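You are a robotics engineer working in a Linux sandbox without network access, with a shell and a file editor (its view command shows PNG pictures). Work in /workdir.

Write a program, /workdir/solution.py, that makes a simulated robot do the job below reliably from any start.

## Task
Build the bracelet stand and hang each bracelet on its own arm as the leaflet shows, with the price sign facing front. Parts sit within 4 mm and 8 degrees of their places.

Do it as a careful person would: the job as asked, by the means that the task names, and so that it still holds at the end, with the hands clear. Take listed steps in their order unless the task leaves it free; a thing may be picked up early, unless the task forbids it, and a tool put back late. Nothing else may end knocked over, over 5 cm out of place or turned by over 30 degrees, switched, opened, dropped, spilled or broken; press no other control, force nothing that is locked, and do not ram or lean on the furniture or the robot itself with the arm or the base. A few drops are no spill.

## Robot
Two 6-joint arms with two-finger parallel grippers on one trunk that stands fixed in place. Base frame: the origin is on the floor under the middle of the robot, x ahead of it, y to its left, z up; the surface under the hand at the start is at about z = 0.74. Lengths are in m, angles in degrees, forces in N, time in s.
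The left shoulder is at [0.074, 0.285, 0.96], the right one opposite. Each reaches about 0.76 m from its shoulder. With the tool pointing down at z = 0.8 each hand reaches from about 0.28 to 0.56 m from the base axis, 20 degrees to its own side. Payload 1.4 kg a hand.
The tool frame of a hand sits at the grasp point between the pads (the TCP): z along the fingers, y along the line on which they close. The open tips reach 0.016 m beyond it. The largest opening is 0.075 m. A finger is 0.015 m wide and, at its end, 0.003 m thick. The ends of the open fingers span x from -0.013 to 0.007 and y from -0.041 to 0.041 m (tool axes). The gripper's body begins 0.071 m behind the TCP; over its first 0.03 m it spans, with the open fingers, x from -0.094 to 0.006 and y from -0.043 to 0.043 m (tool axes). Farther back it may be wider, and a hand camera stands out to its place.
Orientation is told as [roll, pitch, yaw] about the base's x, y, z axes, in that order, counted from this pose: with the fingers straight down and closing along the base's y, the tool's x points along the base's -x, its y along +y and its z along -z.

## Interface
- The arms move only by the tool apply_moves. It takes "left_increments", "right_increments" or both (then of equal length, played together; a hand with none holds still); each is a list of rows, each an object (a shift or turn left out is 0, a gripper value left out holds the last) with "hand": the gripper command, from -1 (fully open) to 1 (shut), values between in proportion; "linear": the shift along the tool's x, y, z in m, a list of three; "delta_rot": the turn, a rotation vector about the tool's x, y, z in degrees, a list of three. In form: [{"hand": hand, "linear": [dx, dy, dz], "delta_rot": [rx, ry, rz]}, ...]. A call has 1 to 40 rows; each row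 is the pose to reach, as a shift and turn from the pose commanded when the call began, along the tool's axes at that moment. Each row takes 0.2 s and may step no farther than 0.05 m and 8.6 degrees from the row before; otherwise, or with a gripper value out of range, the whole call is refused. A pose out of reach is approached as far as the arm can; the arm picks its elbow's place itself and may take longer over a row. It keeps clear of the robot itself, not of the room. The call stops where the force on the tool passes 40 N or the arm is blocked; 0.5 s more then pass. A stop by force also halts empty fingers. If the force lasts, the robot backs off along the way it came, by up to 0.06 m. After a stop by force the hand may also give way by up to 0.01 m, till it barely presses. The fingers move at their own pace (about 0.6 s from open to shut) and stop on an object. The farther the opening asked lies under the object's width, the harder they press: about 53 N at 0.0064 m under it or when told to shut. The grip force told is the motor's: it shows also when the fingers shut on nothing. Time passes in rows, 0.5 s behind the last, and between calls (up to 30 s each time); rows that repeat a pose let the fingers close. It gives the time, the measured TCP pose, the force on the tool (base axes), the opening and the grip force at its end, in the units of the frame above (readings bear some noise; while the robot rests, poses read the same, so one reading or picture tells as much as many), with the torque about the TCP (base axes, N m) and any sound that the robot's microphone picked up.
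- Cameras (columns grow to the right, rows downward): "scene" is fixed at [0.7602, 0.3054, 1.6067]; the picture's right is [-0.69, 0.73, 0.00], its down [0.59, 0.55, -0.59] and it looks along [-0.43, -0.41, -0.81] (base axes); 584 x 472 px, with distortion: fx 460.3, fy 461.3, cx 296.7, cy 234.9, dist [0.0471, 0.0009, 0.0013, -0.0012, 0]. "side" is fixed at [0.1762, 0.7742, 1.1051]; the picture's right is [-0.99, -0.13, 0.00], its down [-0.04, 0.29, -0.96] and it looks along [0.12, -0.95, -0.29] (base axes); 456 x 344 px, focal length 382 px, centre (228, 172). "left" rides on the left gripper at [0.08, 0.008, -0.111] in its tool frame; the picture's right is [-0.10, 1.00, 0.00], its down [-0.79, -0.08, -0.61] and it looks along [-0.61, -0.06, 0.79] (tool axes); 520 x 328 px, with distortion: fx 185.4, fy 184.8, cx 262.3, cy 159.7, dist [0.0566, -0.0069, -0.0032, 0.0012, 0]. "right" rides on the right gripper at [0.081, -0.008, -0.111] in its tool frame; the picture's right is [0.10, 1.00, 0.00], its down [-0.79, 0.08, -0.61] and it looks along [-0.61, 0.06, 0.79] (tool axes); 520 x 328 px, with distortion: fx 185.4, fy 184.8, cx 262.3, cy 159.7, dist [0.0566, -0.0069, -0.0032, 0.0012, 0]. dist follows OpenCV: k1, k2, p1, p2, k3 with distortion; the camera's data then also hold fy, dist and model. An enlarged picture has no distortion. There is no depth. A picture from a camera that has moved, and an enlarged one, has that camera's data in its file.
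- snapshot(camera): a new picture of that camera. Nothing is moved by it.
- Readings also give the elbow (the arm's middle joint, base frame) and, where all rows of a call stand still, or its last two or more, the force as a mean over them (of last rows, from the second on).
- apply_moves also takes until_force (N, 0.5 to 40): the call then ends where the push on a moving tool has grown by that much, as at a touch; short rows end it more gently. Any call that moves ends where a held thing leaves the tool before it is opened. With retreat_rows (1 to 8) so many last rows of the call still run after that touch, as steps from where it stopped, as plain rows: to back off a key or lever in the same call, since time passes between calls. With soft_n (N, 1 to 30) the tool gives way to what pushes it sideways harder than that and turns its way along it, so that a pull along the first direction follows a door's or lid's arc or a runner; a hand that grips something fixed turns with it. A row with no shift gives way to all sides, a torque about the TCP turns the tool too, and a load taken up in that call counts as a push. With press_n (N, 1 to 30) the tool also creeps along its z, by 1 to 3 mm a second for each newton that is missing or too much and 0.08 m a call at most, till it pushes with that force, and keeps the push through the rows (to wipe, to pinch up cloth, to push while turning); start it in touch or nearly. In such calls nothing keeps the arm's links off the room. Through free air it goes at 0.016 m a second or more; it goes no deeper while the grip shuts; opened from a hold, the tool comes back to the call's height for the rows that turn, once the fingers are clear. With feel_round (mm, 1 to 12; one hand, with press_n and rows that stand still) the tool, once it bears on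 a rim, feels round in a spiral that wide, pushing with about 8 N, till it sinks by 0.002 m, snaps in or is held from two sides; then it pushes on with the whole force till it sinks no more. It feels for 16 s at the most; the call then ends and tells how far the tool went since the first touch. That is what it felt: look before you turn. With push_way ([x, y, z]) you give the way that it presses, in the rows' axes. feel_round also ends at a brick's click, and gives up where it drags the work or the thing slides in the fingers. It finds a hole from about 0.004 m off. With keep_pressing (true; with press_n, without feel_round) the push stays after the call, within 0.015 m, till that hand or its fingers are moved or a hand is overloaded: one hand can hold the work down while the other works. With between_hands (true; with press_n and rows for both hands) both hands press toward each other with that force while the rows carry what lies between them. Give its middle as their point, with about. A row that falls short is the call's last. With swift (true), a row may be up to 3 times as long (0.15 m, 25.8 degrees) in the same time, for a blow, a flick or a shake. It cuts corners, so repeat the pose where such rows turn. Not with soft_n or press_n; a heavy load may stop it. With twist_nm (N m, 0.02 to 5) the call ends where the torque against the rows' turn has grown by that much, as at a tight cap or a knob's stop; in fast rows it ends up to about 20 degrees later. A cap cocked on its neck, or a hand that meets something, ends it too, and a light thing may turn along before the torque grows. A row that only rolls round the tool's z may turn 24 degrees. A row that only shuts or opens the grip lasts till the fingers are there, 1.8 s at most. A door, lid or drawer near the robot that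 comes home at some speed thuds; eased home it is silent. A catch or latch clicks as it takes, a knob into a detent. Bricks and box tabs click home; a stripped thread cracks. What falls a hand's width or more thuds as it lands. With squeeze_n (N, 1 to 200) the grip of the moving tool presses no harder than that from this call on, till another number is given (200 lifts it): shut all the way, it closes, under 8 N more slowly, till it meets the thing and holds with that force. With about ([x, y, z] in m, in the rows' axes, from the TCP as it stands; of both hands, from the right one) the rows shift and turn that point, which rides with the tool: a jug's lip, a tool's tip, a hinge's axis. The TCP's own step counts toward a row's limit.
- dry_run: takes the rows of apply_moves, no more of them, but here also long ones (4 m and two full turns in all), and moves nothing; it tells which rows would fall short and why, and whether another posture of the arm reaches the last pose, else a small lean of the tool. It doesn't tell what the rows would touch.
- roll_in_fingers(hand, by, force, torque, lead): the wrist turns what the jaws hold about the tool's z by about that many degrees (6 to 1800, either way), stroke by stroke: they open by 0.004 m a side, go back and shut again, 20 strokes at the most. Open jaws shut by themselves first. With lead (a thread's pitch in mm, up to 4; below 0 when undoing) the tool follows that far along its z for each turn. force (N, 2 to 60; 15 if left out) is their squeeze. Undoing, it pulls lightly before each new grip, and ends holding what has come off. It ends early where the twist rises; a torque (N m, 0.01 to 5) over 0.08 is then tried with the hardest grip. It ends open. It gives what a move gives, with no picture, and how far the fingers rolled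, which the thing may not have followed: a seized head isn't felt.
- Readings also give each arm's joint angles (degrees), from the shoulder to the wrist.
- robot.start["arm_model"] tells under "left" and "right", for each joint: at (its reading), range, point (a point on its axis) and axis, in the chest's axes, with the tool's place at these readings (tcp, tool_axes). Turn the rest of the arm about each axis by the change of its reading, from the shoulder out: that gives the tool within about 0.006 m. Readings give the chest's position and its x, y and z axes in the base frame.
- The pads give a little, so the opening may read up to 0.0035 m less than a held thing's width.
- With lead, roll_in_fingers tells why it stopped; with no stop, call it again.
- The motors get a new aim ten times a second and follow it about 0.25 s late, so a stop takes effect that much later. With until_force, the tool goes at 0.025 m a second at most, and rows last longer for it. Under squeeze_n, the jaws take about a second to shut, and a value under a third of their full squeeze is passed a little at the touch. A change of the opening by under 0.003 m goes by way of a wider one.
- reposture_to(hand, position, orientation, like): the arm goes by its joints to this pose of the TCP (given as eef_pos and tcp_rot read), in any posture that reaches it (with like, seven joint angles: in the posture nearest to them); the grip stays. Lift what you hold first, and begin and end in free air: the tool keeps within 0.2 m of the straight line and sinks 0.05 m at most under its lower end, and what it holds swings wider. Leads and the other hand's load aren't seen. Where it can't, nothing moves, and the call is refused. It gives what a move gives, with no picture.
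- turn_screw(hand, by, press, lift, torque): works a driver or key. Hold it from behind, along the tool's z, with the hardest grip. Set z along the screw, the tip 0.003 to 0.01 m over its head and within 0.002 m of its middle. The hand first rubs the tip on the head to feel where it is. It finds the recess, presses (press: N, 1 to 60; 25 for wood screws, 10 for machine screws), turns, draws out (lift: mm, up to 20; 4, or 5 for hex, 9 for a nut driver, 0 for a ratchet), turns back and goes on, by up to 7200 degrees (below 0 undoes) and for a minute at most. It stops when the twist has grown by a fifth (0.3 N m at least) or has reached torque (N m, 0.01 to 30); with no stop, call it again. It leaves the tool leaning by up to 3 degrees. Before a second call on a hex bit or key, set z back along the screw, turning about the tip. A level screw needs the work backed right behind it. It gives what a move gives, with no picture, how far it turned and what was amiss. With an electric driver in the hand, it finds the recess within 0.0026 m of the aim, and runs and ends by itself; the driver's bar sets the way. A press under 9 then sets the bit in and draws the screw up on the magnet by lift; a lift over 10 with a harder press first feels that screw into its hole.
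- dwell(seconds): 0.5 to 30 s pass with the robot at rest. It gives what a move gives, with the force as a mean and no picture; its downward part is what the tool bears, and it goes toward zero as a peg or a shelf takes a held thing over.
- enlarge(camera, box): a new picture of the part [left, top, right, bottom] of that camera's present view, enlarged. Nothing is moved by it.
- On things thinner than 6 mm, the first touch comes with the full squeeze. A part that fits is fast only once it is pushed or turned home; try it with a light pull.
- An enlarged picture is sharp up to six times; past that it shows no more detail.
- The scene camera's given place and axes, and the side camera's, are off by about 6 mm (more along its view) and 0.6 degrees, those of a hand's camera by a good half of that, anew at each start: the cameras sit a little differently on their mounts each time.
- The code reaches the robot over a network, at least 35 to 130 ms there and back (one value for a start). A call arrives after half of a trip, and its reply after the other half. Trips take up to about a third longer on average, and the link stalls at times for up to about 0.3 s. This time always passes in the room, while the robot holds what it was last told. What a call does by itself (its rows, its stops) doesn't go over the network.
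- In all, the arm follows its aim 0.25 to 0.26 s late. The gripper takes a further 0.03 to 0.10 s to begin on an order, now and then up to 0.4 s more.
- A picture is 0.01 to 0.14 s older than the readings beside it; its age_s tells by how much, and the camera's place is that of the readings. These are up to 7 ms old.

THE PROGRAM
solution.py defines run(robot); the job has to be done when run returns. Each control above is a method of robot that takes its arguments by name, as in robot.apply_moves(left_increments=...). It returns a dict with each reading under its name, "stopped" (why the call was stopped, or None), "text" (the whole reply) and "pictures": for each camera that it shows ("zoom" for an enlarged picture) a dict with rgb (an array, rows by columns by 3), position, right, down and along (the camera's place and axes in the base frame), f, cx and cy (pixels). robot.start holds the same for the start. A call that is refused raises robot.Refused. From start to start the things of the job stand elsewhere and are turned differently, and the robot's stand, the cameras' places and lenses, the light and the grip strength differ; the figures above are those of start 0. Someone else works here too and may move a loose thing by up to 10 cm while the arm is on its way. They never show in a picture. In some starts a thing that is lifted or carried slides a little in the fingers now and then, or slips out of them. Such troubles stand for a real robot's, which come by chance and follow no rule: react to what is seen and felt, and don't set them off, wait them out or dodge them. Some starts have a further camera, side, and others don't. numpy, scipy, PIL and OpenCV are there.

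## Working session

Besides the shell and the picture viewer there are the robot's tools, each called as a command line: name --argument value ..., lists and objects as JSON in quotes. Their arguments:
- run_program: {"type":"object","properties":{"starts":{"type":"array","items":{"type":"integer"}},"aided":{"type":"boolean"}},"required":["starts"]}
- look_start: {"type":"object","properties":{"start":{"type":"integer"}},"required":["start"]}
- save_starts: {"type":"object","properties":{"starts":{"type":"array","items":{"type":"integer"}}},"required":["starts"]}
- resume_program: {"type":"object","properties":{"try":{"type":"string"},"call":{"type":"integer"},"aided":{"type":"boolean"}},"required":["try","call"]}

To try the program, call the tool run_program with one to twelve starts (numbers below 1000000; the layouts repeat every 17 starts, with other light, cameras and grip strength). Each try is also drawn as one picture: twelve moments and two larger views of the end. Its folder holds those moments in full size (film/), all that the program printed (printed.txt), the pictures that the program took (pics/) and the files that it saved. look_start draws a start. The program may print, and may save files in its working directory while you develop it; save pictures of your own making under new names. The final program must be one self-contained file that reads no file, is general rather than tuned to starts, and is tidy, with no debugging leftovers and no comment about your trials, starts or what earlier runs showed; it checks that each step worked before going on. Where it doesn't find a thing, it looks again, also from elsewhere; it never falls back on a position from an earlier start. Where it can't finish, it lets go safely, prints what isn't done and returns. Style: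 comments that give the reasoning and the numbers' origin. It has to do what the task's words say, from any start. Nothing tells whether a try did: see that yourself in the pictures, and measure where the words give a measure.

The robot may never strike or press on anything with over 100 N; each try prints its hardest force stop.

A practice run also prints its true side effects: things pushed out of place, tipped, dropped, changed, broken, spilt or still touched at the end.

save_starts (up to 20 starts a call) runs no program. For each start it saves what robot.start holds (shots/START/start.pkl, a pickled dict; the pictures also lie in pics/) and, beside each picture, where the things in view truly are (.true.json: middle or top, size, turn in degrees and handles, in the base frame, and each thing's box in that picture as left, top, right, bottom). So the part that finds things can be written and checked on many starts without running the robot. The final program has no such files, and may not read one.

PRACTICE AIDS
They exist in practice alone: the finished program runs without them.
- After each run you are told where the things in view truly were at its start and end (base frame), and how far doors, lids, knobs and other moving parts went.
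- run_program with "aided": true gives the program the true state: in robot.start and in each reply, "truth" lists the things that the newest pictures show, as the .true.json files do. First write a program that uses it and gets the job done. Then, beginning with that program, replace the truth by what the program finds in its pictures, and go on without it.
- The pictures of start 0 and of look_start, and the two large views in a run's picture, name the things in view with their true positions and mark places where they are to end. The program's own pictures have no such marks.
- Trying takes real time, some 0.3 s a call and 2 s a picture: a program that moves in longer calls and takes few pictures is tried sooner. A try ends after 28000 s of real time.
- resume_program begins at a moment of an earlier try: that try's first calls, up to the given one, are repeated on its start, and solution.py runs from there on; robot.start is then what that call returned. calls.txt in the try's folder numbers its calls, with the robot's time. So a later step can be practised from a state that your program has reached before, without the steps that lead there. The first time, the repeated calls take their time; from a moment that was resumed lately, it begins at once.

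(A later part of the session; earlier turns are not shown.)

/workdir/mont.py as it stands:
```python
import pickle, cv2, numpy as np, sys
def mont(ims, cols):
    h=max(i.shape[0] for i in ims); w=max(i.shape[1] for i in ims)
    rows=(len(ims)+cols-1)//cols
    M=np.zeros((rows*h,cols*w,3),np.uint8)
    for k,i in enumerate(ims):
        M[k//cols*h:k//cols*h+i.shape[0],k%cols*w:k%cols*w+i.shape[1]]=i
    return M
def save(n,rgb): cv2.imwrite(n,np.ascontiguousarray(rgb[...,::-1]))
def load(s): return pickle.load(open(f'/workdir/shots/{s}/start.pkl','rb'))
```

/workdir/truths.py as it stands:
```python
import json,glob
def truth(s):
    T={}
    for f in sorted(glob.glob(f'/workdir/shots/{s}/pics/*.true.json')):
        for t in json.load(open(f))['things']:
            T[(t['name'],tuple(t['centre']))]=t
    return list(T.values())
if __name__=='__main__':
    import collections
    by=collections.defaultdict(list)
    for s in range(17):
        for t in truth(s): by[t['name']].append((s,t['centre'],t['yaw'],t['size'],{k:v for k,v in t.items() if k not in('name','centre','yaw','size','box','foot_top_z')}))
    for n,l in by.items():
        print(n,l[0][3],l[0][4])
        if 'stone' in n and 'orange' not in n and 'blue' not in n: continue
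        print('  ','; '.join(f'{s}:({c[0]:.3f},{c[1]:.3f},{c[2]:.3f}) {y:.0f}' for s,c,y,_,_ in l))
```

View /workdir/v/b.png

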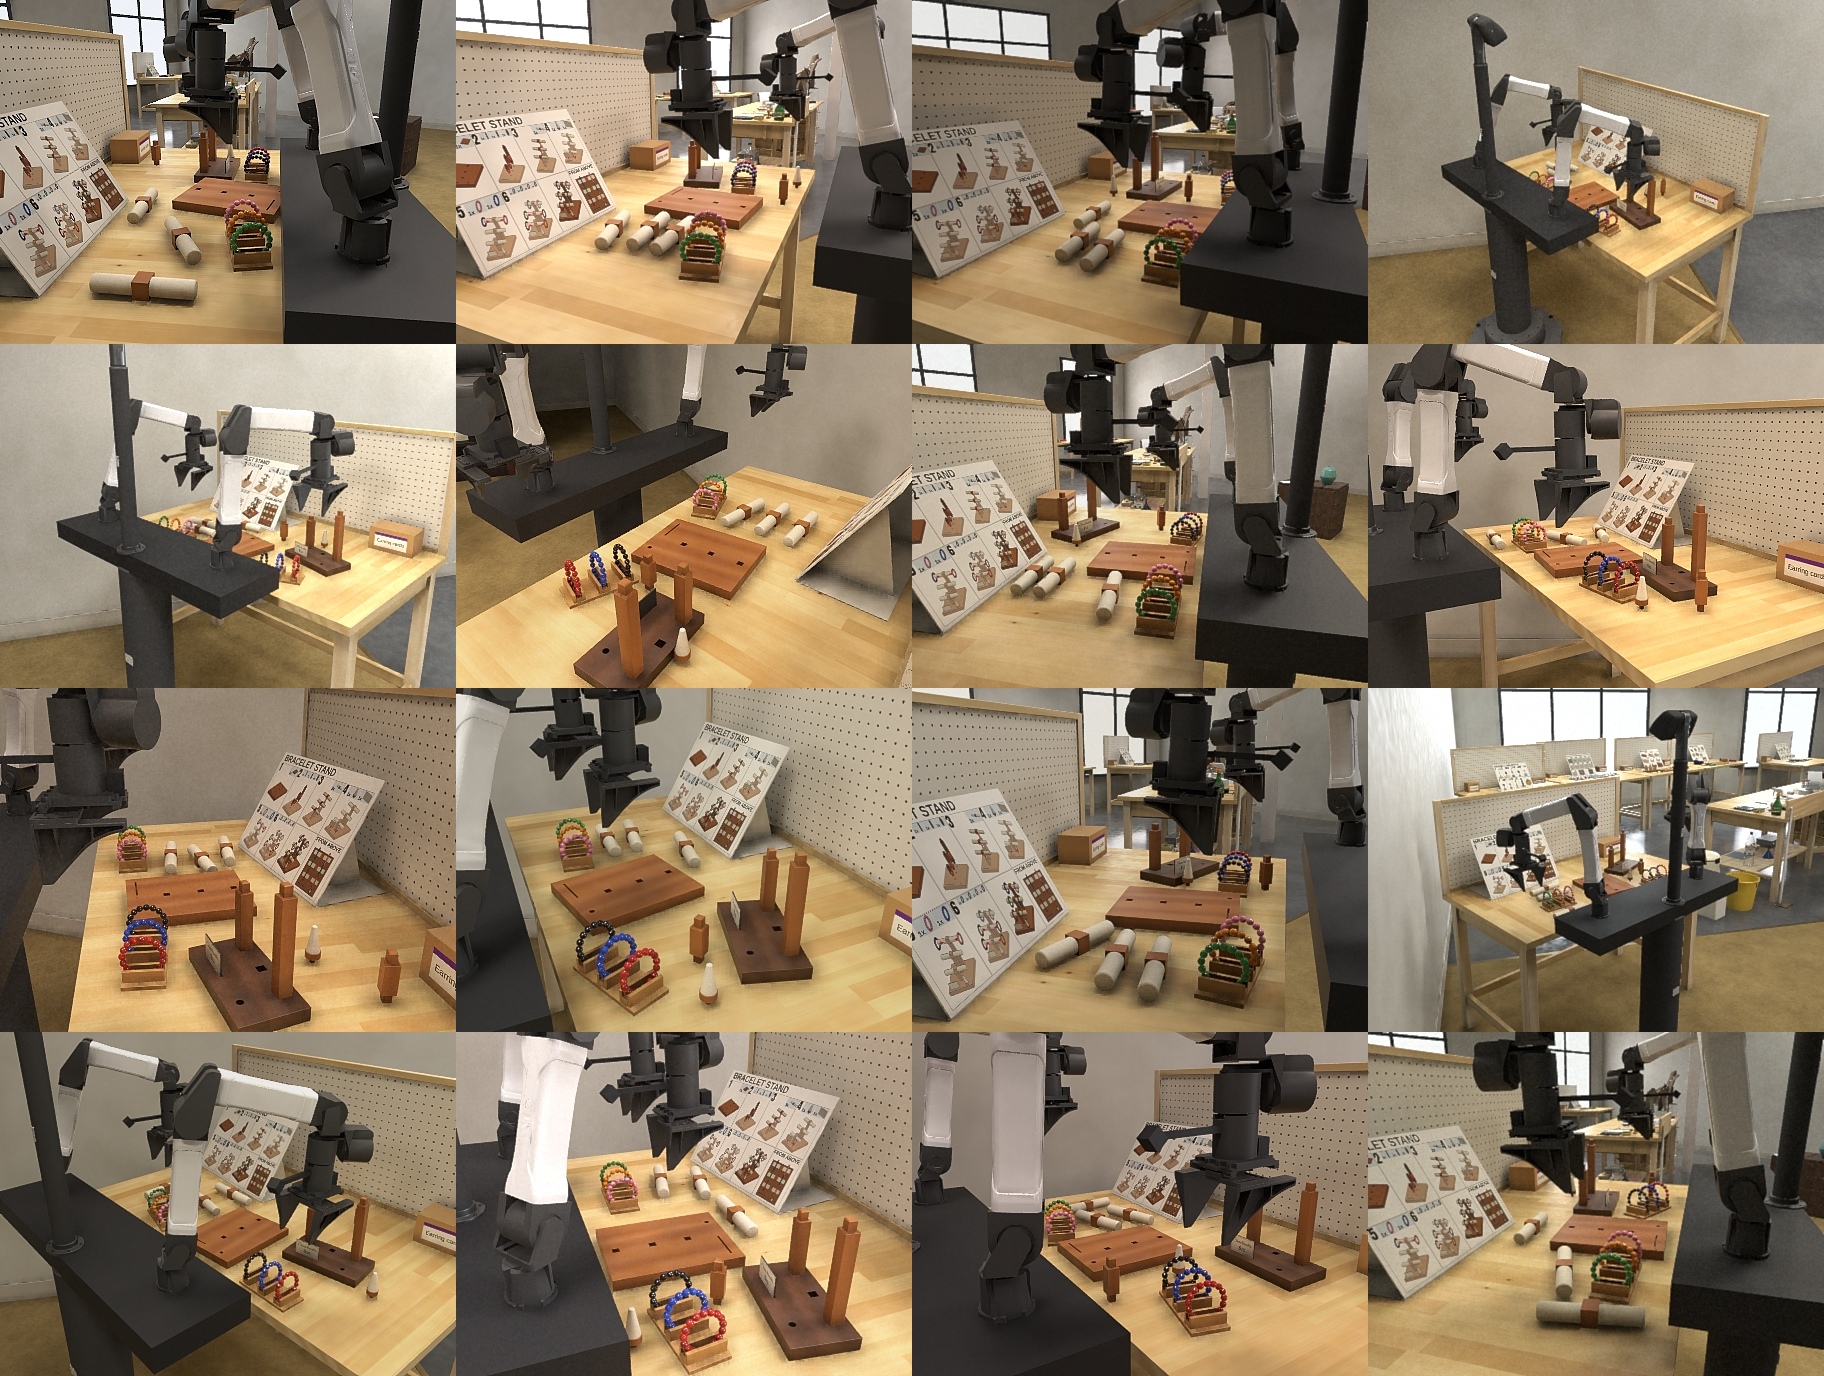

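```bash
cd /workdir; cat > solution.py <<'E'
import numpy as np, cv2, time, os, sys
def show(tag,r,t0):
    print('==',tag,'wall %.2f cpu %.2f'%(time.time()-t0,time.process_time()), [k for k in r if k not in('text',)], list(r.get('pictures',{})))
    print(r['text'])
def run(robot):
    print(os.getcwd(), sys.version, os.cpu_count(), [m for m in dir(robot) if not m.startswith('_')])
    t0=time.time(); r=robot.dry_run(right_increments=[{'linear':[-0.3,0,0]}]); show('dry',r,t0)
    t0=time.time(); r=robot.apply_moves(right_increments=[{'linear':[0,0,0]}]); show('still',r,t0)
    t0=time.time(); r=robot.apply_moves(right_increments=[{'linear':[-0.02*i,0,-0.01*i]} for i in range(1,6)]); show('move',r,t0)
    t0=time.time(); r=robot.dwell(seconds=1); show('dwell',r,t0)
    t0=time.time(); r=robot.snapshot(camera='right'); show('snap',r,t0)
    t0=time.time(); r=robot.enlarge(camera='right',box=[180,100,340,220]); show('enl',r,t0)
    print({k:(v if k!='rgb' else v.shape) for k,v in r['pictures']['zoom'].items()})
    t0=time.time(); r=robot.enlarge(camera='right',box=[0,0,520,328]); show('enl',r,t0)
    print({k:(v if k!='rgb' else v.shape) for k,v in r['pictures']['zoom'].items()})
    t0=time.time(); r=robot.enlarge(camera='right',box=[200,0,300,200]); show('enl',r,t0)
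    print({k:(v if k!='rgb' else v.shape) for k,v in r['pictures']['zoom'].items()})
    t0=time.time(); r=robot.reposture_to(hand='right',position=[0.4,-0.25,1.05],orientation=[0,0,0]); show('repost',r,t0)
    t0=time.time(); r=robot.apply_moves(right_increments=[{'hand':1}]); show('shut',r,t0)
    t0=time.time(); r=robot.enlarge(camera='right',box=[180,100,340,220]); show('enl',r,t0)
    t0=time.time(); r=robot.apply_moves(right_increments=[{'linear':[0,0,0.001*i]} for i in range(1,41)]); show('long',r,t0)
    print(r.get('truth'))
E
```

```text
(no output)
```

run_program --starts '[2]'

```text
start 2: the program crashed; ended at 4 s after 9 calls; force stops 0; side effects: none; picture: runs/003_start2/film.png
truly, at the start (base frame, m): stand base middle [0.311, -0.024, 0.753], turned -90.0 degrees; short post middle [0.347, -0.238, 0.785], turned -173.0 degrees; linen bracelet bar middle [0.398, 0.225, 0.756], turned -86.0 degrees; medium post middle [0.522, -0.231, 0.818], turned -93.0 degrees; linen bracelet bar middle [0.539, 0.028, 0.756], turned 93.0 degrees; tall post middle [0.514, -0.371, 0.846], turned -93.0 degrees; linen bracelet bar middle [0.471, 0.207, 0.756], turned 96.0 degrees; red stone bracelet middle [0.236, -0.369, 0.786], turned -78.0 degrees; orange stone bracelet middle [0.246, 0.222, 0.786], turned -89.0 degrees; green stone bracelet middle [0.245, 0.277, 0.786], turned -89.0 degrees; black stone bracelet middle [0.212, -0.262, 0.786], turned -78.0 degrees; blue stone bracelet middle [0.224, -0.315, 0.786], turned -78.0 degrees; pink stone bracelet middle [0.247, 0.165, 0.786], turned -89.0 degrees; bracelet price sign middle [0.452, -0.257, 0.779], turned -93.0 degrees; ring cone middle [0.596, -0.202, 0.776], turned 135.0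 degrees; bracelet holder middle [0.246, 0.221, 0.754], turned -89.0 degrees
truly, at the end (base frame, m): stand base middle [0.311, -0.024, 0.753], turned -90.0 degrees; short post middle [0.347, -0.238, 0.785], turned -173.0 degrees; linen bracelet bar middle [0.398, 0.225, 0.756], turned -86.0 degrees; medium post middle [0.522, -0.231, 0.818], turned -93.0 degrees; linen bracelet bar middle [0.539, 0.028, 0.756], turned 93.0 degrees; tall post middle [0.514, -0.371, 0.846], turned -93.0 degrees; linen bracelet bar middle [0.471, 0.207, 0.756], turned 96.0 degrees; red stone bracelet middle [0.236, -0.369, 0.786], turned -78.0 degrees; orange stone bracelet middle [0.246, 0.222, 0.786], turned -89.0 degrees; green stone bracelet middle [0.245, 0.277, 0.786], turned -89.0 degrees; black stone bracelet middle [0.212, -0.262, 0.786], turned -78.0 degrees; blue stone bracelet middle [0.224, -0.315, 0.786], turned -78.0 degrees; pink stone bracelet middle [0.247, 0.165, 0.786], turned -89.0 degrees; bracelet price sign middle [0.452, -0.257, 0.779], turned -93.0 degrees; ring cone middle [0.596, -0.202, 0.776], turned 135.0 degrees; bracelet holder middle [0.246, 0.221, 0.754], turned -89.0 degrees
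84, -0.0803, 1.0199]
right_tcp_rot: [0.1, -1.0, 0.5]
right_wrist_force: [-1.4, -1.5, -1.6]
right_mean force: [-2.05, -0.95, -1.35]
right_moment: [0.02, -0.03, -0.03]
right_grip_width: 0.075
right_grip_force: 0.1
right_joint angles: [38.2, 19.4, 0.0, 72.5, 87.3, 90.6, 37.7]
right_elbow: [0.1449, -0.2329, 1.209]
chest position: [0.0, -0.0001, 0.9599]
chest axes: [[1.0, 0.0, 0.0], [0.0, 1.0, 0.0], [0.0, 0.0, 1.0]]
== snap wall 0.97 cpu 0.22 ['stopped', 'taken', 'pictures'] ['right']
taken
== enl wall 0.48 cpu 0.23 ['stopped', '2.74 times; it has an f, cx and cy of its own', 'pictures'] ['zoom']
2.74 times; it has an f, cx and cy of its own
{'position': array([ 0.216 , -0.0883,  1.1291]), 'right': array([-1.055e-01,  9.944e-01,  7.000e-04]), 'down': array([0.7759, 0.0819, 0.6255]), 'along': array([ 0.622 ,  0.0665, -0.7802]), 'f': 507.4, 'cx': 266.3, 'cy': 162.2, 'age_s': 0.034, 'rgb': (327, 520, 3)}
== enl wall 0.44 cpu 0.24 ['stopped', '1.03 times; it has an f, cx and cy of its own', 'pictures'] ['zoom']
1.03 times; it has an f, cx and cy of its own
{'position': array([ 0.2161, -0.0883,  1.1291]), 'right': array([-1.055e-01,  9.944e-01,  7.000e-04]), 'down': array([0.7758, 0.0819, 0.6255]), 'along': array([ 0.622 ,  0.0665, -0.7801]), 'f': 191.4, 'cx': 262.9, 'cy': 158.3, 'age_s': 0.033, 'rgb': (327, 520, 3)}
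== enl wall 0.48 cpu 0.25 ['stopped', '1.69 times; it has an f, cx and cy of its own', 'pictures'] ['zoom']
1.69 times; it has an f, cx and cy of its own
{'position': array([ 0.2161, -0.0883,  1.1291]), 'right': array([-1.055e-01,  9.944e-01,  7.000e-04]), 'down': array([0.7758, 0.0819, 0.6255]), 'along': array([ 0.622 ,  0.0666, -0.7801]), 'f': 313.0, 'cx': 280.5, 'cy': 259.1, 'age_s': 0.043, 'rgb': (327, 520, 3)}
Traceback (most recent call last):
  File "solution.py", line 18, in run
    t0=time.time(); r=robot.reposture_to(hand='right',position=[0.4,-0.25,1.05],orientation=[0,0,0]); show('repost',r,t0)
                      ~~~~~~~~~~~~~~~~~~^^^^^^^^^^^^^^^^^^^^^^^^^^^^^^^^^^^^^^^^^^^^^^^^^^^^^^^^^^^^
Refused: it found no way there; nothing moved
```

```bash
cd /workdir; grep -v "^left_\|^chest" runs/003_start2/printed.txt | head -60 | cut -c1-600; ls runs/003_start2/pics
```

```text
/workdir/runs/003_start2 3.13.15 (main, Aug  5 2026, 12:25:43) [GCC 15.3.0] 2 ['Refused', 'start']
== dry wall 0.19 cpu 0.21 ['stopped', 'right hand would fall short', 'pictures'] []
right hand would fall short: row 1 (row 1: joint 4 at its end (1 is at the shoulder); short by 0.211 m and 0.0 degrees; no clear posture reaches the last pose from here)
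== still wall 0.43 cpu 0.21 ['stopped', 't', 'left_eef_pos', 'left_tcp_rot', 'left_wrist_force', 'left_mean force', 'left_moment', 'left_grip_width', 'left_grip_force', 'left_joint angles', 'left_elbow', 'right_eef_pos', 'right_tcp_rot', 'right_wrist_force', 'right_mean force', 'right_moment', 'right_grip_width', 'right_grip_force', 'right_joint angles', 'right_elbow', "right joints allow a turn about the tool's z of", 'chest position', 'chest axes', 'pictures'] []
t: 0.9
right_eef_pos: [0.2617, -0.0811, 1.0002]
right_tcp_rot: [-0.3, -0.5, 0.9]
right_wrist_force: [0.5, 0.1, 0.2]
right_mean force: [-0.02, 0.08, 0.15]
right_moment: [-0.04, -0.01, 0.01]
right_grip_width: 0.075
right_grip_force: 0.0
right_joint angles: [42.1, 12.6, 0.0, 85.9, 81.3, 90.5, 41.2]
right_elbow: [0.1178, -0.2478, 1.2181]
right joints allow a turn about the tool's z of: [70.0, -170.0]
== move wall 0.58 cpu 0.21 ['stopped', 't', 'left_eef_pos', 'left_tcp_rot', 'left_wrist_force', 'left_moment', 'left_grip_width', 'left_grip_force', 'left_joint angles', 'left_elbow', 'right_eef_pos', 'right_tcp_rot', 'right_wrist_force', 'right_moment', 'right_grip_width', 'right_grip_force', 'right_joint angles', 'right_elbow', 'right hand out of reach, approached as far as the arm can', "right joints allow a turn about the tool's z of", 'chest position', 'chest axes', 'pictures'] []
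t: 2.1
right_eef_pos: [0.2992, -0.0793, 1.0195]
right_tcp_rot: [0.2, -1.2, 0.4]
right_wrist_force: [-2.0, -0.6, -0.9]
right_moment: [0.02, -0.04, -0.01]
right_grip_width: 0.075
right_grip_force: 0.2
right_joint angles: [38.2, 19.4, 0.0, 72.5, 87.0, 90.6, 37.8]
right_elbow: [0.1449, -0.2329, 1.209]
right hand out of reach, approached as far as the arm can: row 3 (row 3: joint 4 at its end (1 is at the shoulder); short by 0.023 m and 0.0 degrees)
right joints allow a turn about the tool's z of: [80.0, -20.0]
== dwell wall 0.77 cpu 0.21 ['stopped', 't', 'left_eef_pos', 'left_tcp_rot', 'left_wrist_force', 'left_mean force', 'left_moment', 'left_grip_width', 'left_grip_force', 'left_joint angles', 'left_elbow', 'right_eef_pos', 'right_tcp_rot', 'right_wrist_force', 'right_mean force', 'right_moment', 'right_grip_width', 'right_grip_force', 'right_joint angles', 'right_elbow', 'chest position', 'chest axes', 'pictures'] []
t: 3.7
right_eef_pos: [0.2984, -0.0803, 1.0199]
right_tcp_rot: [0.1, -1.0, 0.5]
right_wrist_force: [-1.4, -1.5, -1.6]
right_mean force: [-2.05, -0.95, -1.35]
right_moment: [0.02, -0.03, -0.03]
right_grip_width: 0.075
right_grip_force: 0.1
right_joint angles: [38.2, 19.4, 0.0, 72.5, 87.3, 90.6, 37.7]
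right_elbow: [0.1449, -0.2329, 1.209]
== snap wall 0.97 cpu 0.22 ['stopped', 'taken', 'pictures'] ['right']
taken
== enl wall 0.48 cpu 0.23 ['stopped', '2.74 times; it has an f, cx and cy of its own', 'pictures'] ['zoom']
2.74 times; it has an f, cx and cy of its own
{'position': array([ 0.216 , -0.0883,  1.1291]), 'right': array([-1.055e-01,  9.944e-01,  7.000e-04]), 'down': array([0.7759, 0.0819, 0.6255]), 'along': array([ 0.622 ,  0.0665, -0.7802]), 'f': 507.4, 'cx': 266.3, 'cy': 162.2, 'age_s': 0.034, 'rgb': (327, 520, 3)}
== enl wall 0.44 cpu 0.24 ['stopped', '1.03 times; it has an f, cx and cy of its own', 'pictures'] ['zoom']
1.03 times; it has an f, cx and cy of its own
{'position': array([ 0.2161, -0.0883,  1.1291]), 'right': array([-1.055e-01,  9.944e-01,  7.000e-04]), 'down': array([0.7758, 0.0819, 0.6255]), 'along': array([ 0.622 ,  0.0665, -0.7801]), 'f': 191.4, 'cx': 262.9, 'cy': 158.3, 'age_s': 0.033, 'rgb': (327, 520, 3)}
== enl wall 0.48 cpu 0.25 ['stopped', '1.69 times; it has an f, cx and cy of its own', 'pictures'] ['zoom']
1.69 times; it has an f, cx and cy of its own
{'position': array([ 0.2161, -0.0883,  1.1291]), 'right': array([-1.055e-01,  9.944e-01,  7.000e-04]), 'down': array([0.7758, 0.0819, 0.6255]), 'along': array([ 0.622 ,  0.0666, -0.7801]), 'f': 313.0, 'cx': 280.5, 'cy': 259.1, 'age_s': 0.043, 'rgb': (327, 520, 3)}
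Traceback (most recent call last):
  File "solution.py", line 18, in run
    t0=time.time(); r=robot.reposture_to(hand='right',position=[0.4,-0.25,1.05],orientation=[0,0,0]); show('repost',r,t0)
                      ~~~~~~~~~~~~~~~~~~^^^^^^^^^^^^^^^^^^^^^^^^^^^^^^^^^^^^^^^^^^^^^^^^^^^^^^^^^^^^
000_left.json
000_left.png
000_right.json
000_right.png
000_scene.json
000_scene.png
000_side.json
000_side.png
005_right.json
005_right.png
006_zoom.json
006_zoom.png
007_zoom.json
007_zoom.png
008_zoom.json
008_zoom.png
```

```bash
cd /workdir; mkdir -p dev; mv mont.py truths.py dev/; cat > dev/kin.py <<'E'
import numpy as np, cv2
from scipy.spatial.transform import Rotation as Rot
DOWN=np.diag([-1.,1,-1])
def rotv(v): return cv2.Rodrigues(np.asarray(v,float))[0]
def logr(R): return Rot.from_matrix(R).as_rotvec()
def pose(R=np.eye(3),p=(0,0,0)):
    T=np.eye(4);T[:3,:3]=R;T[:3,3]=p;return T
def inv(T): return pose(T[:3,:3].T,-T[:3,:3].T@T[:3,3])
def rx(d): return rotv([np.radians(d),0,0])
def ry(d): return rotv([0,np.radians(d),0])
def rz(d): return rotv([0,0,np.radians(d)])
def rpy(r): return rz(r[2])@ry(r[1])@rx(r[0])@DOWN
def read(r,h): return pose(rpy(r[h+'_tcp_rot']),r[h+'_eef_pos'])
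J=[0,1,3,4,5,6]
class Model:
    def __init__(s,m,chest):
        s.at=np.array(m['at'])[J]; s.rng=np.array(m['range'])[J]
        s.pt=np.array(m['point'])[J]+chest; s.ax=np.array(m['axis'])[J]; s.ax/=np.linalg.norm(s.ax,axis=1)[:,None]
        U,_,V=np.linalg.svd(np.array(m['tool_axes']).T)
        s.T0=pose(U@V,np.array(m['tcp'])+chest)
    def fk(s,q,full=False):
        T=np.eye(4);P=[];A=[]
        for i in range(6):
            P.append(T[:3,:3]@s.pt[i]+T[:3,3]);A.append(T[:3,:3]@s.ax[i])
            R=rotv(s.ax[i]*np.radians(q[i]-s.at[i]))
            T=T@pose(R,s.pt[i]-R@s.pt[i])
        T=T@s.T0
        return (T,np.array(P),np.array(A)) if full else T
E
cd dev; python3 -c "
from mont import *
from kin import *
np.set_printoptions(precision=4,suppress=True)
for h in ['left','right']:
  for s in [0,1,5]:
    d=load(s); m=Model(d['arm_model'][h],np.array([0,0,.96]))
    q=np.array([0,0,90,90,90,0.])
    T,P,A=m.fk(q,True)
    if s==0: print(h,'\n',T,'\n',P,'\n',A)
    else: print(T[:3,3])
    for s2 in [2,3]:
        d2=load(s2); q=np.array(d2[h+'_joint angles'])[J]
        E=inv(m.fk(q))@read(d2,h); print('  err',E[:3,3]*1000,np.degrees(logr(E[:3,:3])))
m=Model(load(2)['arm_model']['right'],np.array([0,0,.96]))
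print(m.fk([38.2,19.4,72.5,87.3,90.6,37.7])[:3,3],[0.2984, -0.0803, 1.0199])
"
```

```text
left 
 [[-1.      0.      0.0001  0.281 ]
 [ 0.      1.      0.      0.3   ]
 [-0.0001  0.     -1.      1.0438]
 [ 0.      0.      0.      1.    ]] 
 [[0.06   0.3    0.9191]
 [0.08   0.3    0.96  ]
 [0.08   0.3    1.224 ]
 [0.325  0.3    1.2841]
 [0.3645 0.3    1.21  ]
 [0.325  0.3    1.1748]] 
 [[ 0.      0.     -1.    ]
 [ 0.      1.      0.    ]
 [ 0.      1.      0.    ]
 [ 0.      1.     -0.    ]
 [ 1.     -0.      0.0001]
 [-0.0001 -0.      1.    ]]
  err [-0.1694 -0.2033 -0.1189] [ 0.0634 -0.0787 -0.0013]
  err [-0.2058  0.5176  0.0753] [-0.093  -0.023  -0.0026]
[0.281  0.3    1.0437]
  err [-0.1843 -0.2014 -0.1807] [ 0.0663 -0.0846 -0.0023]
  err [-0.2016  0.5072 -0.0104] [-0.0894 -0.0278 -0.0035]
[0.281  0.3    1.0437]
  err [-0.1843 -0.2207 -0.1401] [ 0.0625 -0.0932 -0.002 ]
  err [-0.2231  0.4909  0.0309] [-0.0893 -0.0369 -0.0032]
right 
 [[-1.      0.     -0.      0.281 ]
 [ 0.      1.     -0.     -0.3   ]
 [ 0.     -0.     -1.      1.0437]
 [ 0.      0.      0.      1.    ]] 
 [[ 0.06   -0.3     0.9191]
 [ 0.08   -0.3     0.96  ]
 [ 0.08   -0.2999  1.224 ]
 [ 0.325  -0.3     1.284 ]
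 [ 0.3645 -0.3001  1.21  ]
 [ 0.325  -0.3     1.1747]] 
 [[ 0.      0.      1.    ]
 [ 0.0001  1.      0.    ]
 [ 0.0001  1.      0.    ]
 [ 0.0001  1.     -0.    ]
 [-1.      0.0001  0.0001]
 [-0.     -0.     -1.    ]]
  err [-0.1244 -0.4006 -0.0772] [ 0.0529 -0.0193 -0.001 ]
  err [-0.1104  0.2551 -0.1893] [-0.0134 -0.0008 -0.0003]
[ 0.2809 -0.3     1.0437]
  err [-0.1974 -0.3818 -0.0552] [ 0.0589 -0.0208 -0.0044]
  err [-0.1435  0.233  -0.1947] [-0.0096  0.0001 -0.0037]
[ 0.281  -0.3     1.0438]
  err [-0.1131 -0.4607 -0.0346] [ 0.0629 -0.0128  0.0087]
  err [-0.0705  0.2322 -0.1837] [-0.0165  0.0089  0.0095]
[ 0.2983 -0.0805  1.0198] [0.2984, -0.0803, 1.0199]
```

```bash
cd /workdir; cat >> dev/kin.py <<'E'

SIDE={'left':1,'right':-1}
UP,FORE,FANG=0.264,np.hypot(.245,.06),np.degrees(np.arctan2(.06,.245))
def fk(h,a):
    """canonical angles: yaw, shoulder, elbow, wrist pitch, wrist swing(0=straight), roll"""
    R=rz(a[0]); p=np.array([.06,.3*SIDE[h],.96])+R@[.02,0,0]
    R=R@ry(a[1]); p=p+R@[0,0,UP]
    R=R@ry(a[2]-90); p=p+R@[.245,0,.06]
    R=R@ry(a[3]-90); p=p+R@[0,0,-.074]
    R=R@rx(-a[4])@rz(-a[5])@DOWN
    return pose(R,p+R@[.044,0,.1663])
def ik(h,T):
    R=T[:3,:3]; w=T[:3,3]-R@[.044,0,.1663]-[.06,.3*SIDE[h],.96]
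    a0=np.degrees(np.arctan2(w[1],w[0])); z=rz(-a0)@R[:,2]
    th=np.arctan2(z[0],-z[2]); a4=-np.degrees(np.arcsin(z[1]))
    r=np.hypot(w[0],w[1])-.02-.074*np.sin(th); e=w[2]+.074*np.cos(th)
    c=(r*r+e*e-UP**2-FORE**2)/(2*UP*FORE)
    if abs(c)>1: return None
    b=np.arccos(c); a1=np.degrees(np.arctan2(r,e)-np.arctan2(FORE*np.sin(b),UP+FORE*c)); a2=np.degrees(b)+FANG
    a3=180-np.degrees(th)-a1-a2
    M=(rz(a0)@ry(-np.degrees(th))@rx(-a4)).T@R@DOWN
    return np.array([a0,a1,a2,a3,a4,-np.degrees(np.arctan2(M[1,0],M[0,0]))])
def canon(h,q):
    q=np.array(q,float)[J]; q[4]-=90
    if h=='left': q[[0,4,5]]*=-1
    return q
def okq(a,m=2): return a is not None and -88+m<a[1]<118-m and 22<a[2]<175-m and abs(a[3])<88-m and abs(a[4])<80 and abs(a[5])<118-m
def tool(p,yaw=0,tilt=0,roll=0):
    return pose(rz(yaw)@ry(-tilt)@rz(roll)@DOWN,p)
class Rob:
    def __init__(s,robot):
        s.robot=robot; s.r=robot.start; s.log=[]
        s.cmd={h:read(s.r,h) for h in SIDE}
    def T(s,h): return read(s.r,h)
    def q(s,h): return canon(h,s.r[h+'_joint angles'])
    def rows(s,h,Ts,hand=None,base=None,**kw):
        for k in range(0,len(Ts),40):
            B=inv(s.cmd[h]); rows=[]
            for T in Ts[k:k+40]:
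                D=B@T; row={'linear':D[:3,3].tolist(),'delta_rot':np.degrees(logr(D[:3,:3])).tolist()}
                if hand is not None: row['hand']=hand
                rows.append(row)
            s.r=s.robot.apply_moves(**{h+'_increments':rows},**kw); s.cmd[h]=T
            odd=[k for k in s.r if 'reach' in k or 'short' in k]
            if s.r['stopped'] or odd:
                print('!!',s.r['stopped'],[(k,s.r[k]) for k in odd]); s.cmd[h]=s.T(h); return False
        return True
    def jpath(s,h,T,step=.03,rot=6):
        a=ik(h,s.cmd[h]); b=ik(h,T); assert okq(b),b
        n=1
        while True:
            P=[fk(h,a+(b-a)*i/n) for i in range(n+1)]
            if all(np.linalg.norm(P[i][:3,3]-P[i+1][:3,3])<step and np.degrees(np.linalg.norm(logr(P[i][:3,:3].T@P[i+1][:3,:3])))<rot for i in range(n)): return P[1:]
            n+=1
    def go(s,h,T,**kw): return s.rows(h,s.jpath(h,T),**kw)
    def line(s,h,T,step=.02,**kw):
        A=s.cmd[h]; v=logr(A[:3,:3].T@T[:3,:3]); d=T[:3,3]-A[:3,3]
        n=int(max(np.linalg.norm(d)/step,np.degrees(np.linalg.norm(v))/6))+1
        return s.rows(h,[pose(A[:3,:3]@rotv(v*i/n),A[:3,3]+d*i/n) for i in range(1,n+1)],**kw)
    def snap(s,c): return s.robot.snapshot(camera=c)['pictures'][c]
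    def zoom(s,c,box): return s.robot.enlarge(camera=c,box=[int(round(b)) for b in box])['pictures']['zoom']
def proj(p,X):
    R=np.array([p['right'],p['down'],p['along']]); c=(np.atleast_2d(X)-p['position'])@R.T
    x=c[:,0]/c[:,2];y=c[:,1]/c[:,2]
    if 'dist' in p:
        k1,k2,p1,p2,k3=p['dist'];r=x*x+y*y;g=1+k1*r+k2*r*r+k3*r**3
        x,y=x*g+2*p1*x*y+p2*(r+2*x*x),y*g+p1*(r+2*y*y)+2*p2*x*y
    return np.c_[p['f']*x+p['cx'],p.get('fy',p['f'])*y+p['cy']]
def boxof(p,X,pad=2):
    u=proj(p,X);H,W=p['rgb'].shape[:2]
    return [max(0,u[:,0].min()-pad),max(0,u[:,1].min()-pad),min(W,u[:,0].max()+pad),min(H,u[:,1].max()+pad)]
def corners(c,size,yaw=0):
    return np.array([[i,j,k] for i in(-.5,.5) for j in(-.5,.5) for k in(-.5,.5)])*size@rz(yaw).T+c
E
cd dev; python3 -c "
from mont import *
from kin import *
np.set_printoptions(precision=3,suppress=True)
for h in SIDE:
  d=load(0); m=Model(d['arm_model'][h],np.array([0,0,.96]))
  for k in range(3):
    q=np.random.uniform([-60,0,0,30,0,40,-100],[60,60,0,120,80,140,100]); a=canon(h,q); T=fk(h,a)
    print(np.abs(T-m.fk(q[J])).max(), np.abs(ik(h,T)-a).max())
"
cd ..; cat > solution.py <<'E'
import sys; sys.path.insert(0,'/workdir/dev')
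from kin import *
import pickle
def run(robot):
    R=Rob(robot); tr=robot.start['truth']
    print(type(tr))
    things=tr if isinstance(tr,list) else tr['things']
    R.go('left',tool([.2,.55,1.05],70,20)); R.go('right',tool([.2,-.55,1.05],-70,20))
    out=[]
    base=[t for t in things if t['name']=='stand base'][0]
    for c in ['scene','side']:
        p=R.snap(c); out.append((c,'full',p))
        for t in things:
            if t['name'] in('stand base','short post','ring cone','bracelet price sign','tall post','medium post','bracelet holder','linen bracelet bar','red stone bracelet'):
                b=boxof(p,corners(np.array(t['centre']),np.array(t['size'])+.02,t['yaw']))
                if b[2]-b[0]>5 and b[3]-b[1]>5: out.append((c,t,R.zoom(c,b)))
    pickle.dump(out,open('z.pkl','wb'))
E
```

```text
0.00014671646480816924 2.842170943040401e-14
0.00013487567290081651 3.552713678800501e-14
0.00011314457912176001 2.842170943040401e-14
0.00013428253179813276 5.684341886080802e-14
0.00010734413024493517 2.1316282072803006e-14
3.831758408277819e-05 3.552713678800501e-14
```

run_program --starts '[9]' --aided true

```text
start 9: the program ran to its end; ended at 10 s after 26 calls; force stops 0; side effects: none; picture: runs/004_start9/film.png
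truly, at the start (base frame, m): stand base middle [0.388, -0.011, 0.753], turned -79.0 degrees; short post middle [0.426, -0.277, 0.785], turned 124.0 degrees; linen bracelet bar middle [0.426, 0.267, 0.756], turned -93.0 degrees; medium post middle [0.604, -0.212, 0.818], turned -108.0 degrees; linen bracelet bar middle [0.497, 0.271, 0.756], turned -101.0 degrees; tall post middle [0.561, -0.345, 0.846], turned -108.0 degrees; linen bracelet bar middle [0.591, 0.128, 0.756], turned 79.0 degrees; red stone bracelet middle [0.307, -0.32, 0.786], turned -69.0 degrees; orange stone bracelet middle [0.331, 0.227, 0.786], turned -96.0 degrees; green stone bracelet middle [0.337, 0.282, 0.786], turned -96.0 degrees; black stone bracelet middle [0.267, -0.217, 0.786], turned -69.0 degrees; blue stone bracelet middle [0.287, -0.269, 0.786], turned -69.0 degrees; pink stone bracelet middle [0.325, 0.17, 0.786], turned -96.0 degrees; bracelet price sign middle [0.53, -0.219, 0.779], turned -108.0 degrees; ring cone middle [0.394, -0.374, 0.776], turned -26.0 degrees; bracelet holder middle [0.331, 0.226, 0.754], turned -96.0 degrees
truly, at the end (base frame, m): stand base middle [0.388, -0.011, 0.753], turned -79.0 degrees; short post middle [0.426, -0.277, 0.785], turned 124.0 degrees; linen bracelet bar middle [0.426, 0.267, 0.756], turned -93.0 degrees; medium post middle [0.604, -0.212, 0.818], turned -108.0 degrees; linen bracelet bar middle [0.497, 0.271, 0.756], turned -101.0 degrees; tall post middle [0.561, -0.345, 0.846], turned -108.0 degrees; linen bracelet bar middle [0.591, 0.128, 0.756], turned 79.0 degrees; red stone bracelet middle [0.307, -0.32, 0.786], turned -69.0 degrees; orange stone bracelet middle [0.331, 0.227, 0.786], turned -96.0 degrees; green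 stone bracelet middle [0.337, 0.282, 0.786], turned -96.0 degrees; black stone bracelet middle [0.267, -0.217, 0.786], turned -69.0 degrees; blue stone bracelet middle [0.287, -0.269, 0.786], turned -69.0 degrees; pink stone bracelet middle [0.325, 0.17, 0.786], turned -96.0 degrees; bracelet price sign middle [0.53, -0.219, 0.779], turned -108.0 degrees; ring cone middle [0.394, -0.374, 0.776], turned -26.0 degrees; bracelet holder middle [0.288, -0.27, 0.754], turned -69.0 degrees
<class 'list'>
```

```bash
cd /workdir/dev; python3 -c "
from mont import *
Z=pickle.load(open('../runs/004_start9/z.pkl','rb'))
for i,(c,t,p) in enumerate(Z): print(i,c,t if t=='full' else t['name'],p['f'],p['rgb'].shape)
save('../v/a.png',mont([p['rgb'] for c,t,p in Z if c=='side' and t!='full'],4))
"
```

```text
0 scene full 498.1 (472, 584, 3)
1 scene stand base 1868.1 (475, 584, 3)
2 scene short post 4400.9 (475, 584, 3)
3 scene linen bracelet bar 2815.3 (475, 584, 3)
4 scene medium post 3451.5 (475, 584, 3)
5 scene linen bracelet bar 2685.8 (475, 584, 3)
6 scene tall post 2743.8 (475, 584, 3)
7 scene linen bracelet bar 2697.9 (475, 584, 3)
8 scene red stone bracelet 3551.5 (475, 584, 3)
9 scene bracelet price sign 4948.2 (475, 584, 3)
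10 scene ring cone 4578.8 (475, 584, 3)
11 scene bracelet holder 3076.0 (475, 584, 3)
12 side full 472.6 (344, 456, 3)
13 side stand base 1260.2 (344, 456, 3)
14 side short post 2032.0 (344, 456, 3)
15 side linen bracelet bar 3126.2 (344, 456, 3)
16 side medium post 1748.0 (344, 456, 3)
17 side linen bracelet bar 3251.3 (344, 456, 3)
18 side tall post 1186.6 (344, 456, 3)
19 side linen bracelet bar 2955.7 (344, 456, 3)
20 side red stone bracelet 1658.8 (344, 456, 3)
21 side bracelet price sign 2622.0 (344, 456, 3)
22 side ring cone 2139.0 (344, 456, 3)
23 side bracelet holder 3010.4 (344, 456, 3)
```

View /workdir/v/a.png

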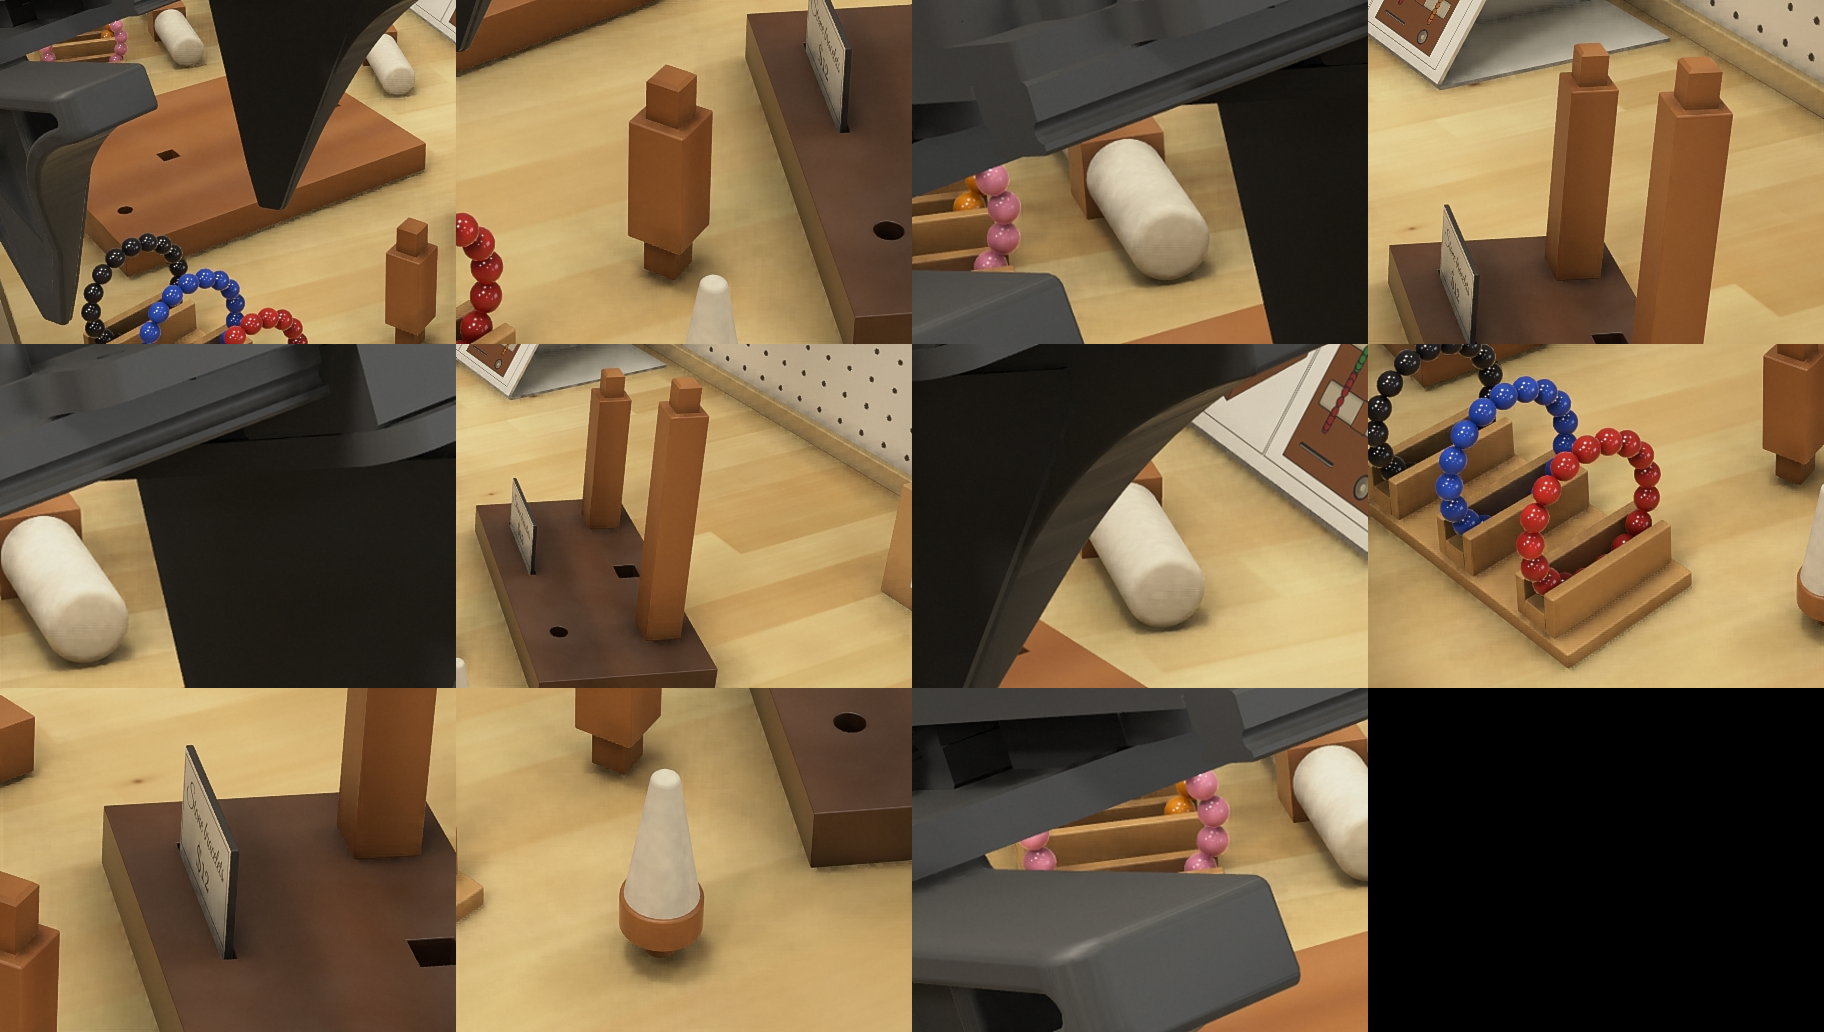

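```bash
cd /workdir/dev; python3 -c "
from mont import *
Z=pickle.load(open('../runs/004_start9/z.pkl','rb'))
save('../v/a.png',mont([Z[i][2]['rgb'] for i in (1,2,3,8,9,11)],3))
"
```

```text
(no output)
```

View /workdir/v/a.png

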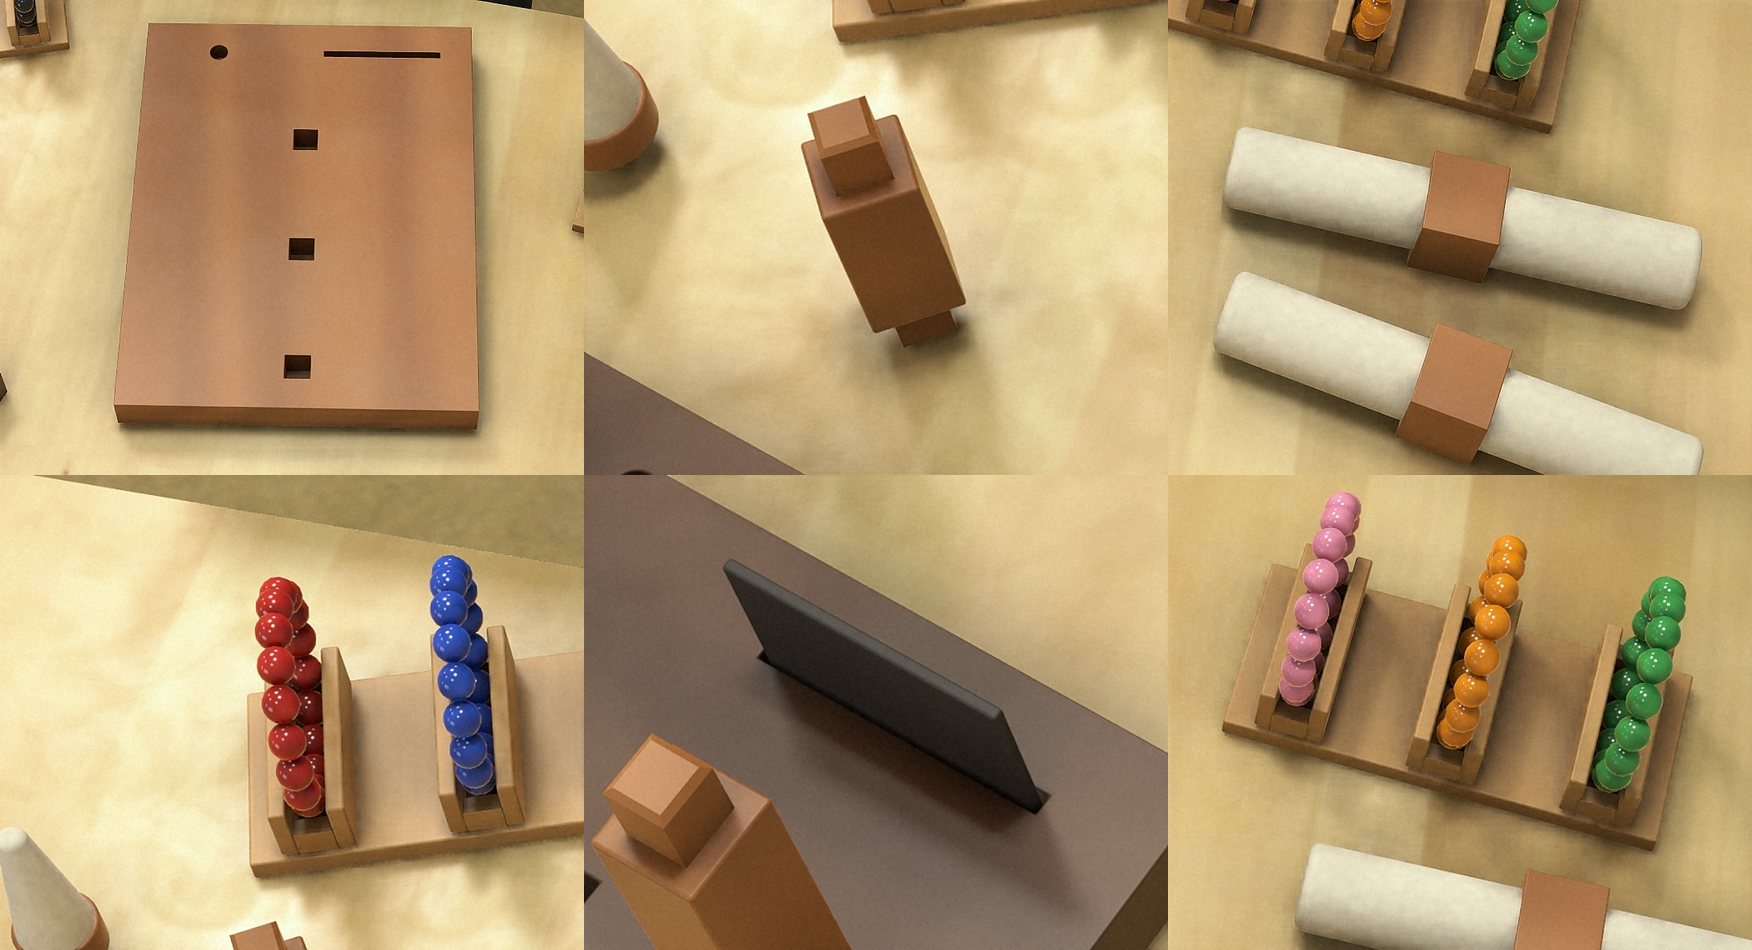

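```bash
cd /workdir/dev; python3 -c "
from mont import *
np.set_printoptions(precision=2,suppress=True)
Z=pickle.load(open('../runs/004_start9/z.pkl','rb'))
im=Z[1][2]['rgb']
src=np.float32([[148,23],[471,27.5],[478,411.5],[114,405]]); dst=np.float32([[100,-130],[-100,-130],[-100,130],[100,130]])
H=cv2.getPerspectiveTransform(src,dst)
S=np.array([[5,0,550],[0,5,700],[0,0,1.]])
W=cv2.warpPerspective(im,S@H,(1100,1400),flags=cv2.INTER_CUBIC)
g=W[...,0].astype(float)
m=(g<0.68*cv2.GaussianBlur(g,(0,0),60)).astype(np.uint8)
n,l,st,c=cv2.connectedComponentsWithStats(m)
for s in st[1:]:
    if s[4]>500: print((s[0]-.5-550)/5,(s[0]+s[2]-.5-550)/5,(s[1]-.5-700)/5,(s[1]+s[3]-.5-700)/5)
"
cd ..; cat > solution.py <<'E'
import sys; sys.path.insert(0,'/workdir/dev')
from kin import *
import pickle
def run(robot):
    R=Rob(robot); things=robot.start['truth']
    base=[t for t in things if t['name']=='stand base'][0]; c=np.array(base['centre'])
    R.go('left',tool([.2,.55,1.05],70,20)); R.go('right',tool([.2,-.55,1.05],-70,20))
    rng=np.random.default_rng(0); out=[]
    for h in SIDE:
        n=0
        while n<36:
            p=c+rng.uniform([-.12,-.15,.13],[.1,.15,.27])
            b=np.degrees(np.arctan2(p[1]-.3*SIDE[h],p[0]-.06))
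            T=tool(p,b+rng.uniform(-40,40),rng.uniform(-20,45),rng.uniform(-100,100))
            a=ik(h,T)
            if not okq(a,5): continue
            cam=T@pose(np.eye(3),[.08,0,-.111]); v=T[:3,:3].T@(c-cam[:3,3]); v/=np.linalg.norm(v)
            if v@[-.61,0,.79]<.9 or cam[2,3]<.95 or cam[0,3]<.17: continue
            if min(P[2,3] for P in R.jpath(h,T))<.86: continue
            R.go(h,T); n+=1
            out.append((h,R.cmd[h],dict(R.r),R.zoom(h,[0,0,520,328])))
            if n%6==0:
                for d in ([.002,0,0],[.004,0,0],[.006,0,0],[.008,0,0],[.008,.003,0],[.008,.006,0],[.008,.006,.003],[.008,.006,.006],[0,0,0]):
                    R.line(h,pose(T[:3,:3],T[:3,3]+d)); out.append((h,R.cmd[h],dict(R.r),R.zoom(h,[0,0,520,328]) if d[2]==.006 or not any(d) else None))
        R.go(h,tool([.2,.55*SIDE[h],1.05],70*SIDE[h],20))
    pickle.dump((things,out),open('z.pkl','wb'))
E
```

```text
49.7 60.7 -114.3 -103.3
-80.7 -9.3 -111.1 -106.7
-7.3 7.3 -53.3 -38.7
-7.3 7.5 21.7 36.5
-7.3 7.5 97.1 111.7
-100.1 -59.3 129.7 139.9
62.5 100.1 129.7 139.9
-54.3 -9.1 136.9 139.9
17.3 51.5 137.3 139.9
```

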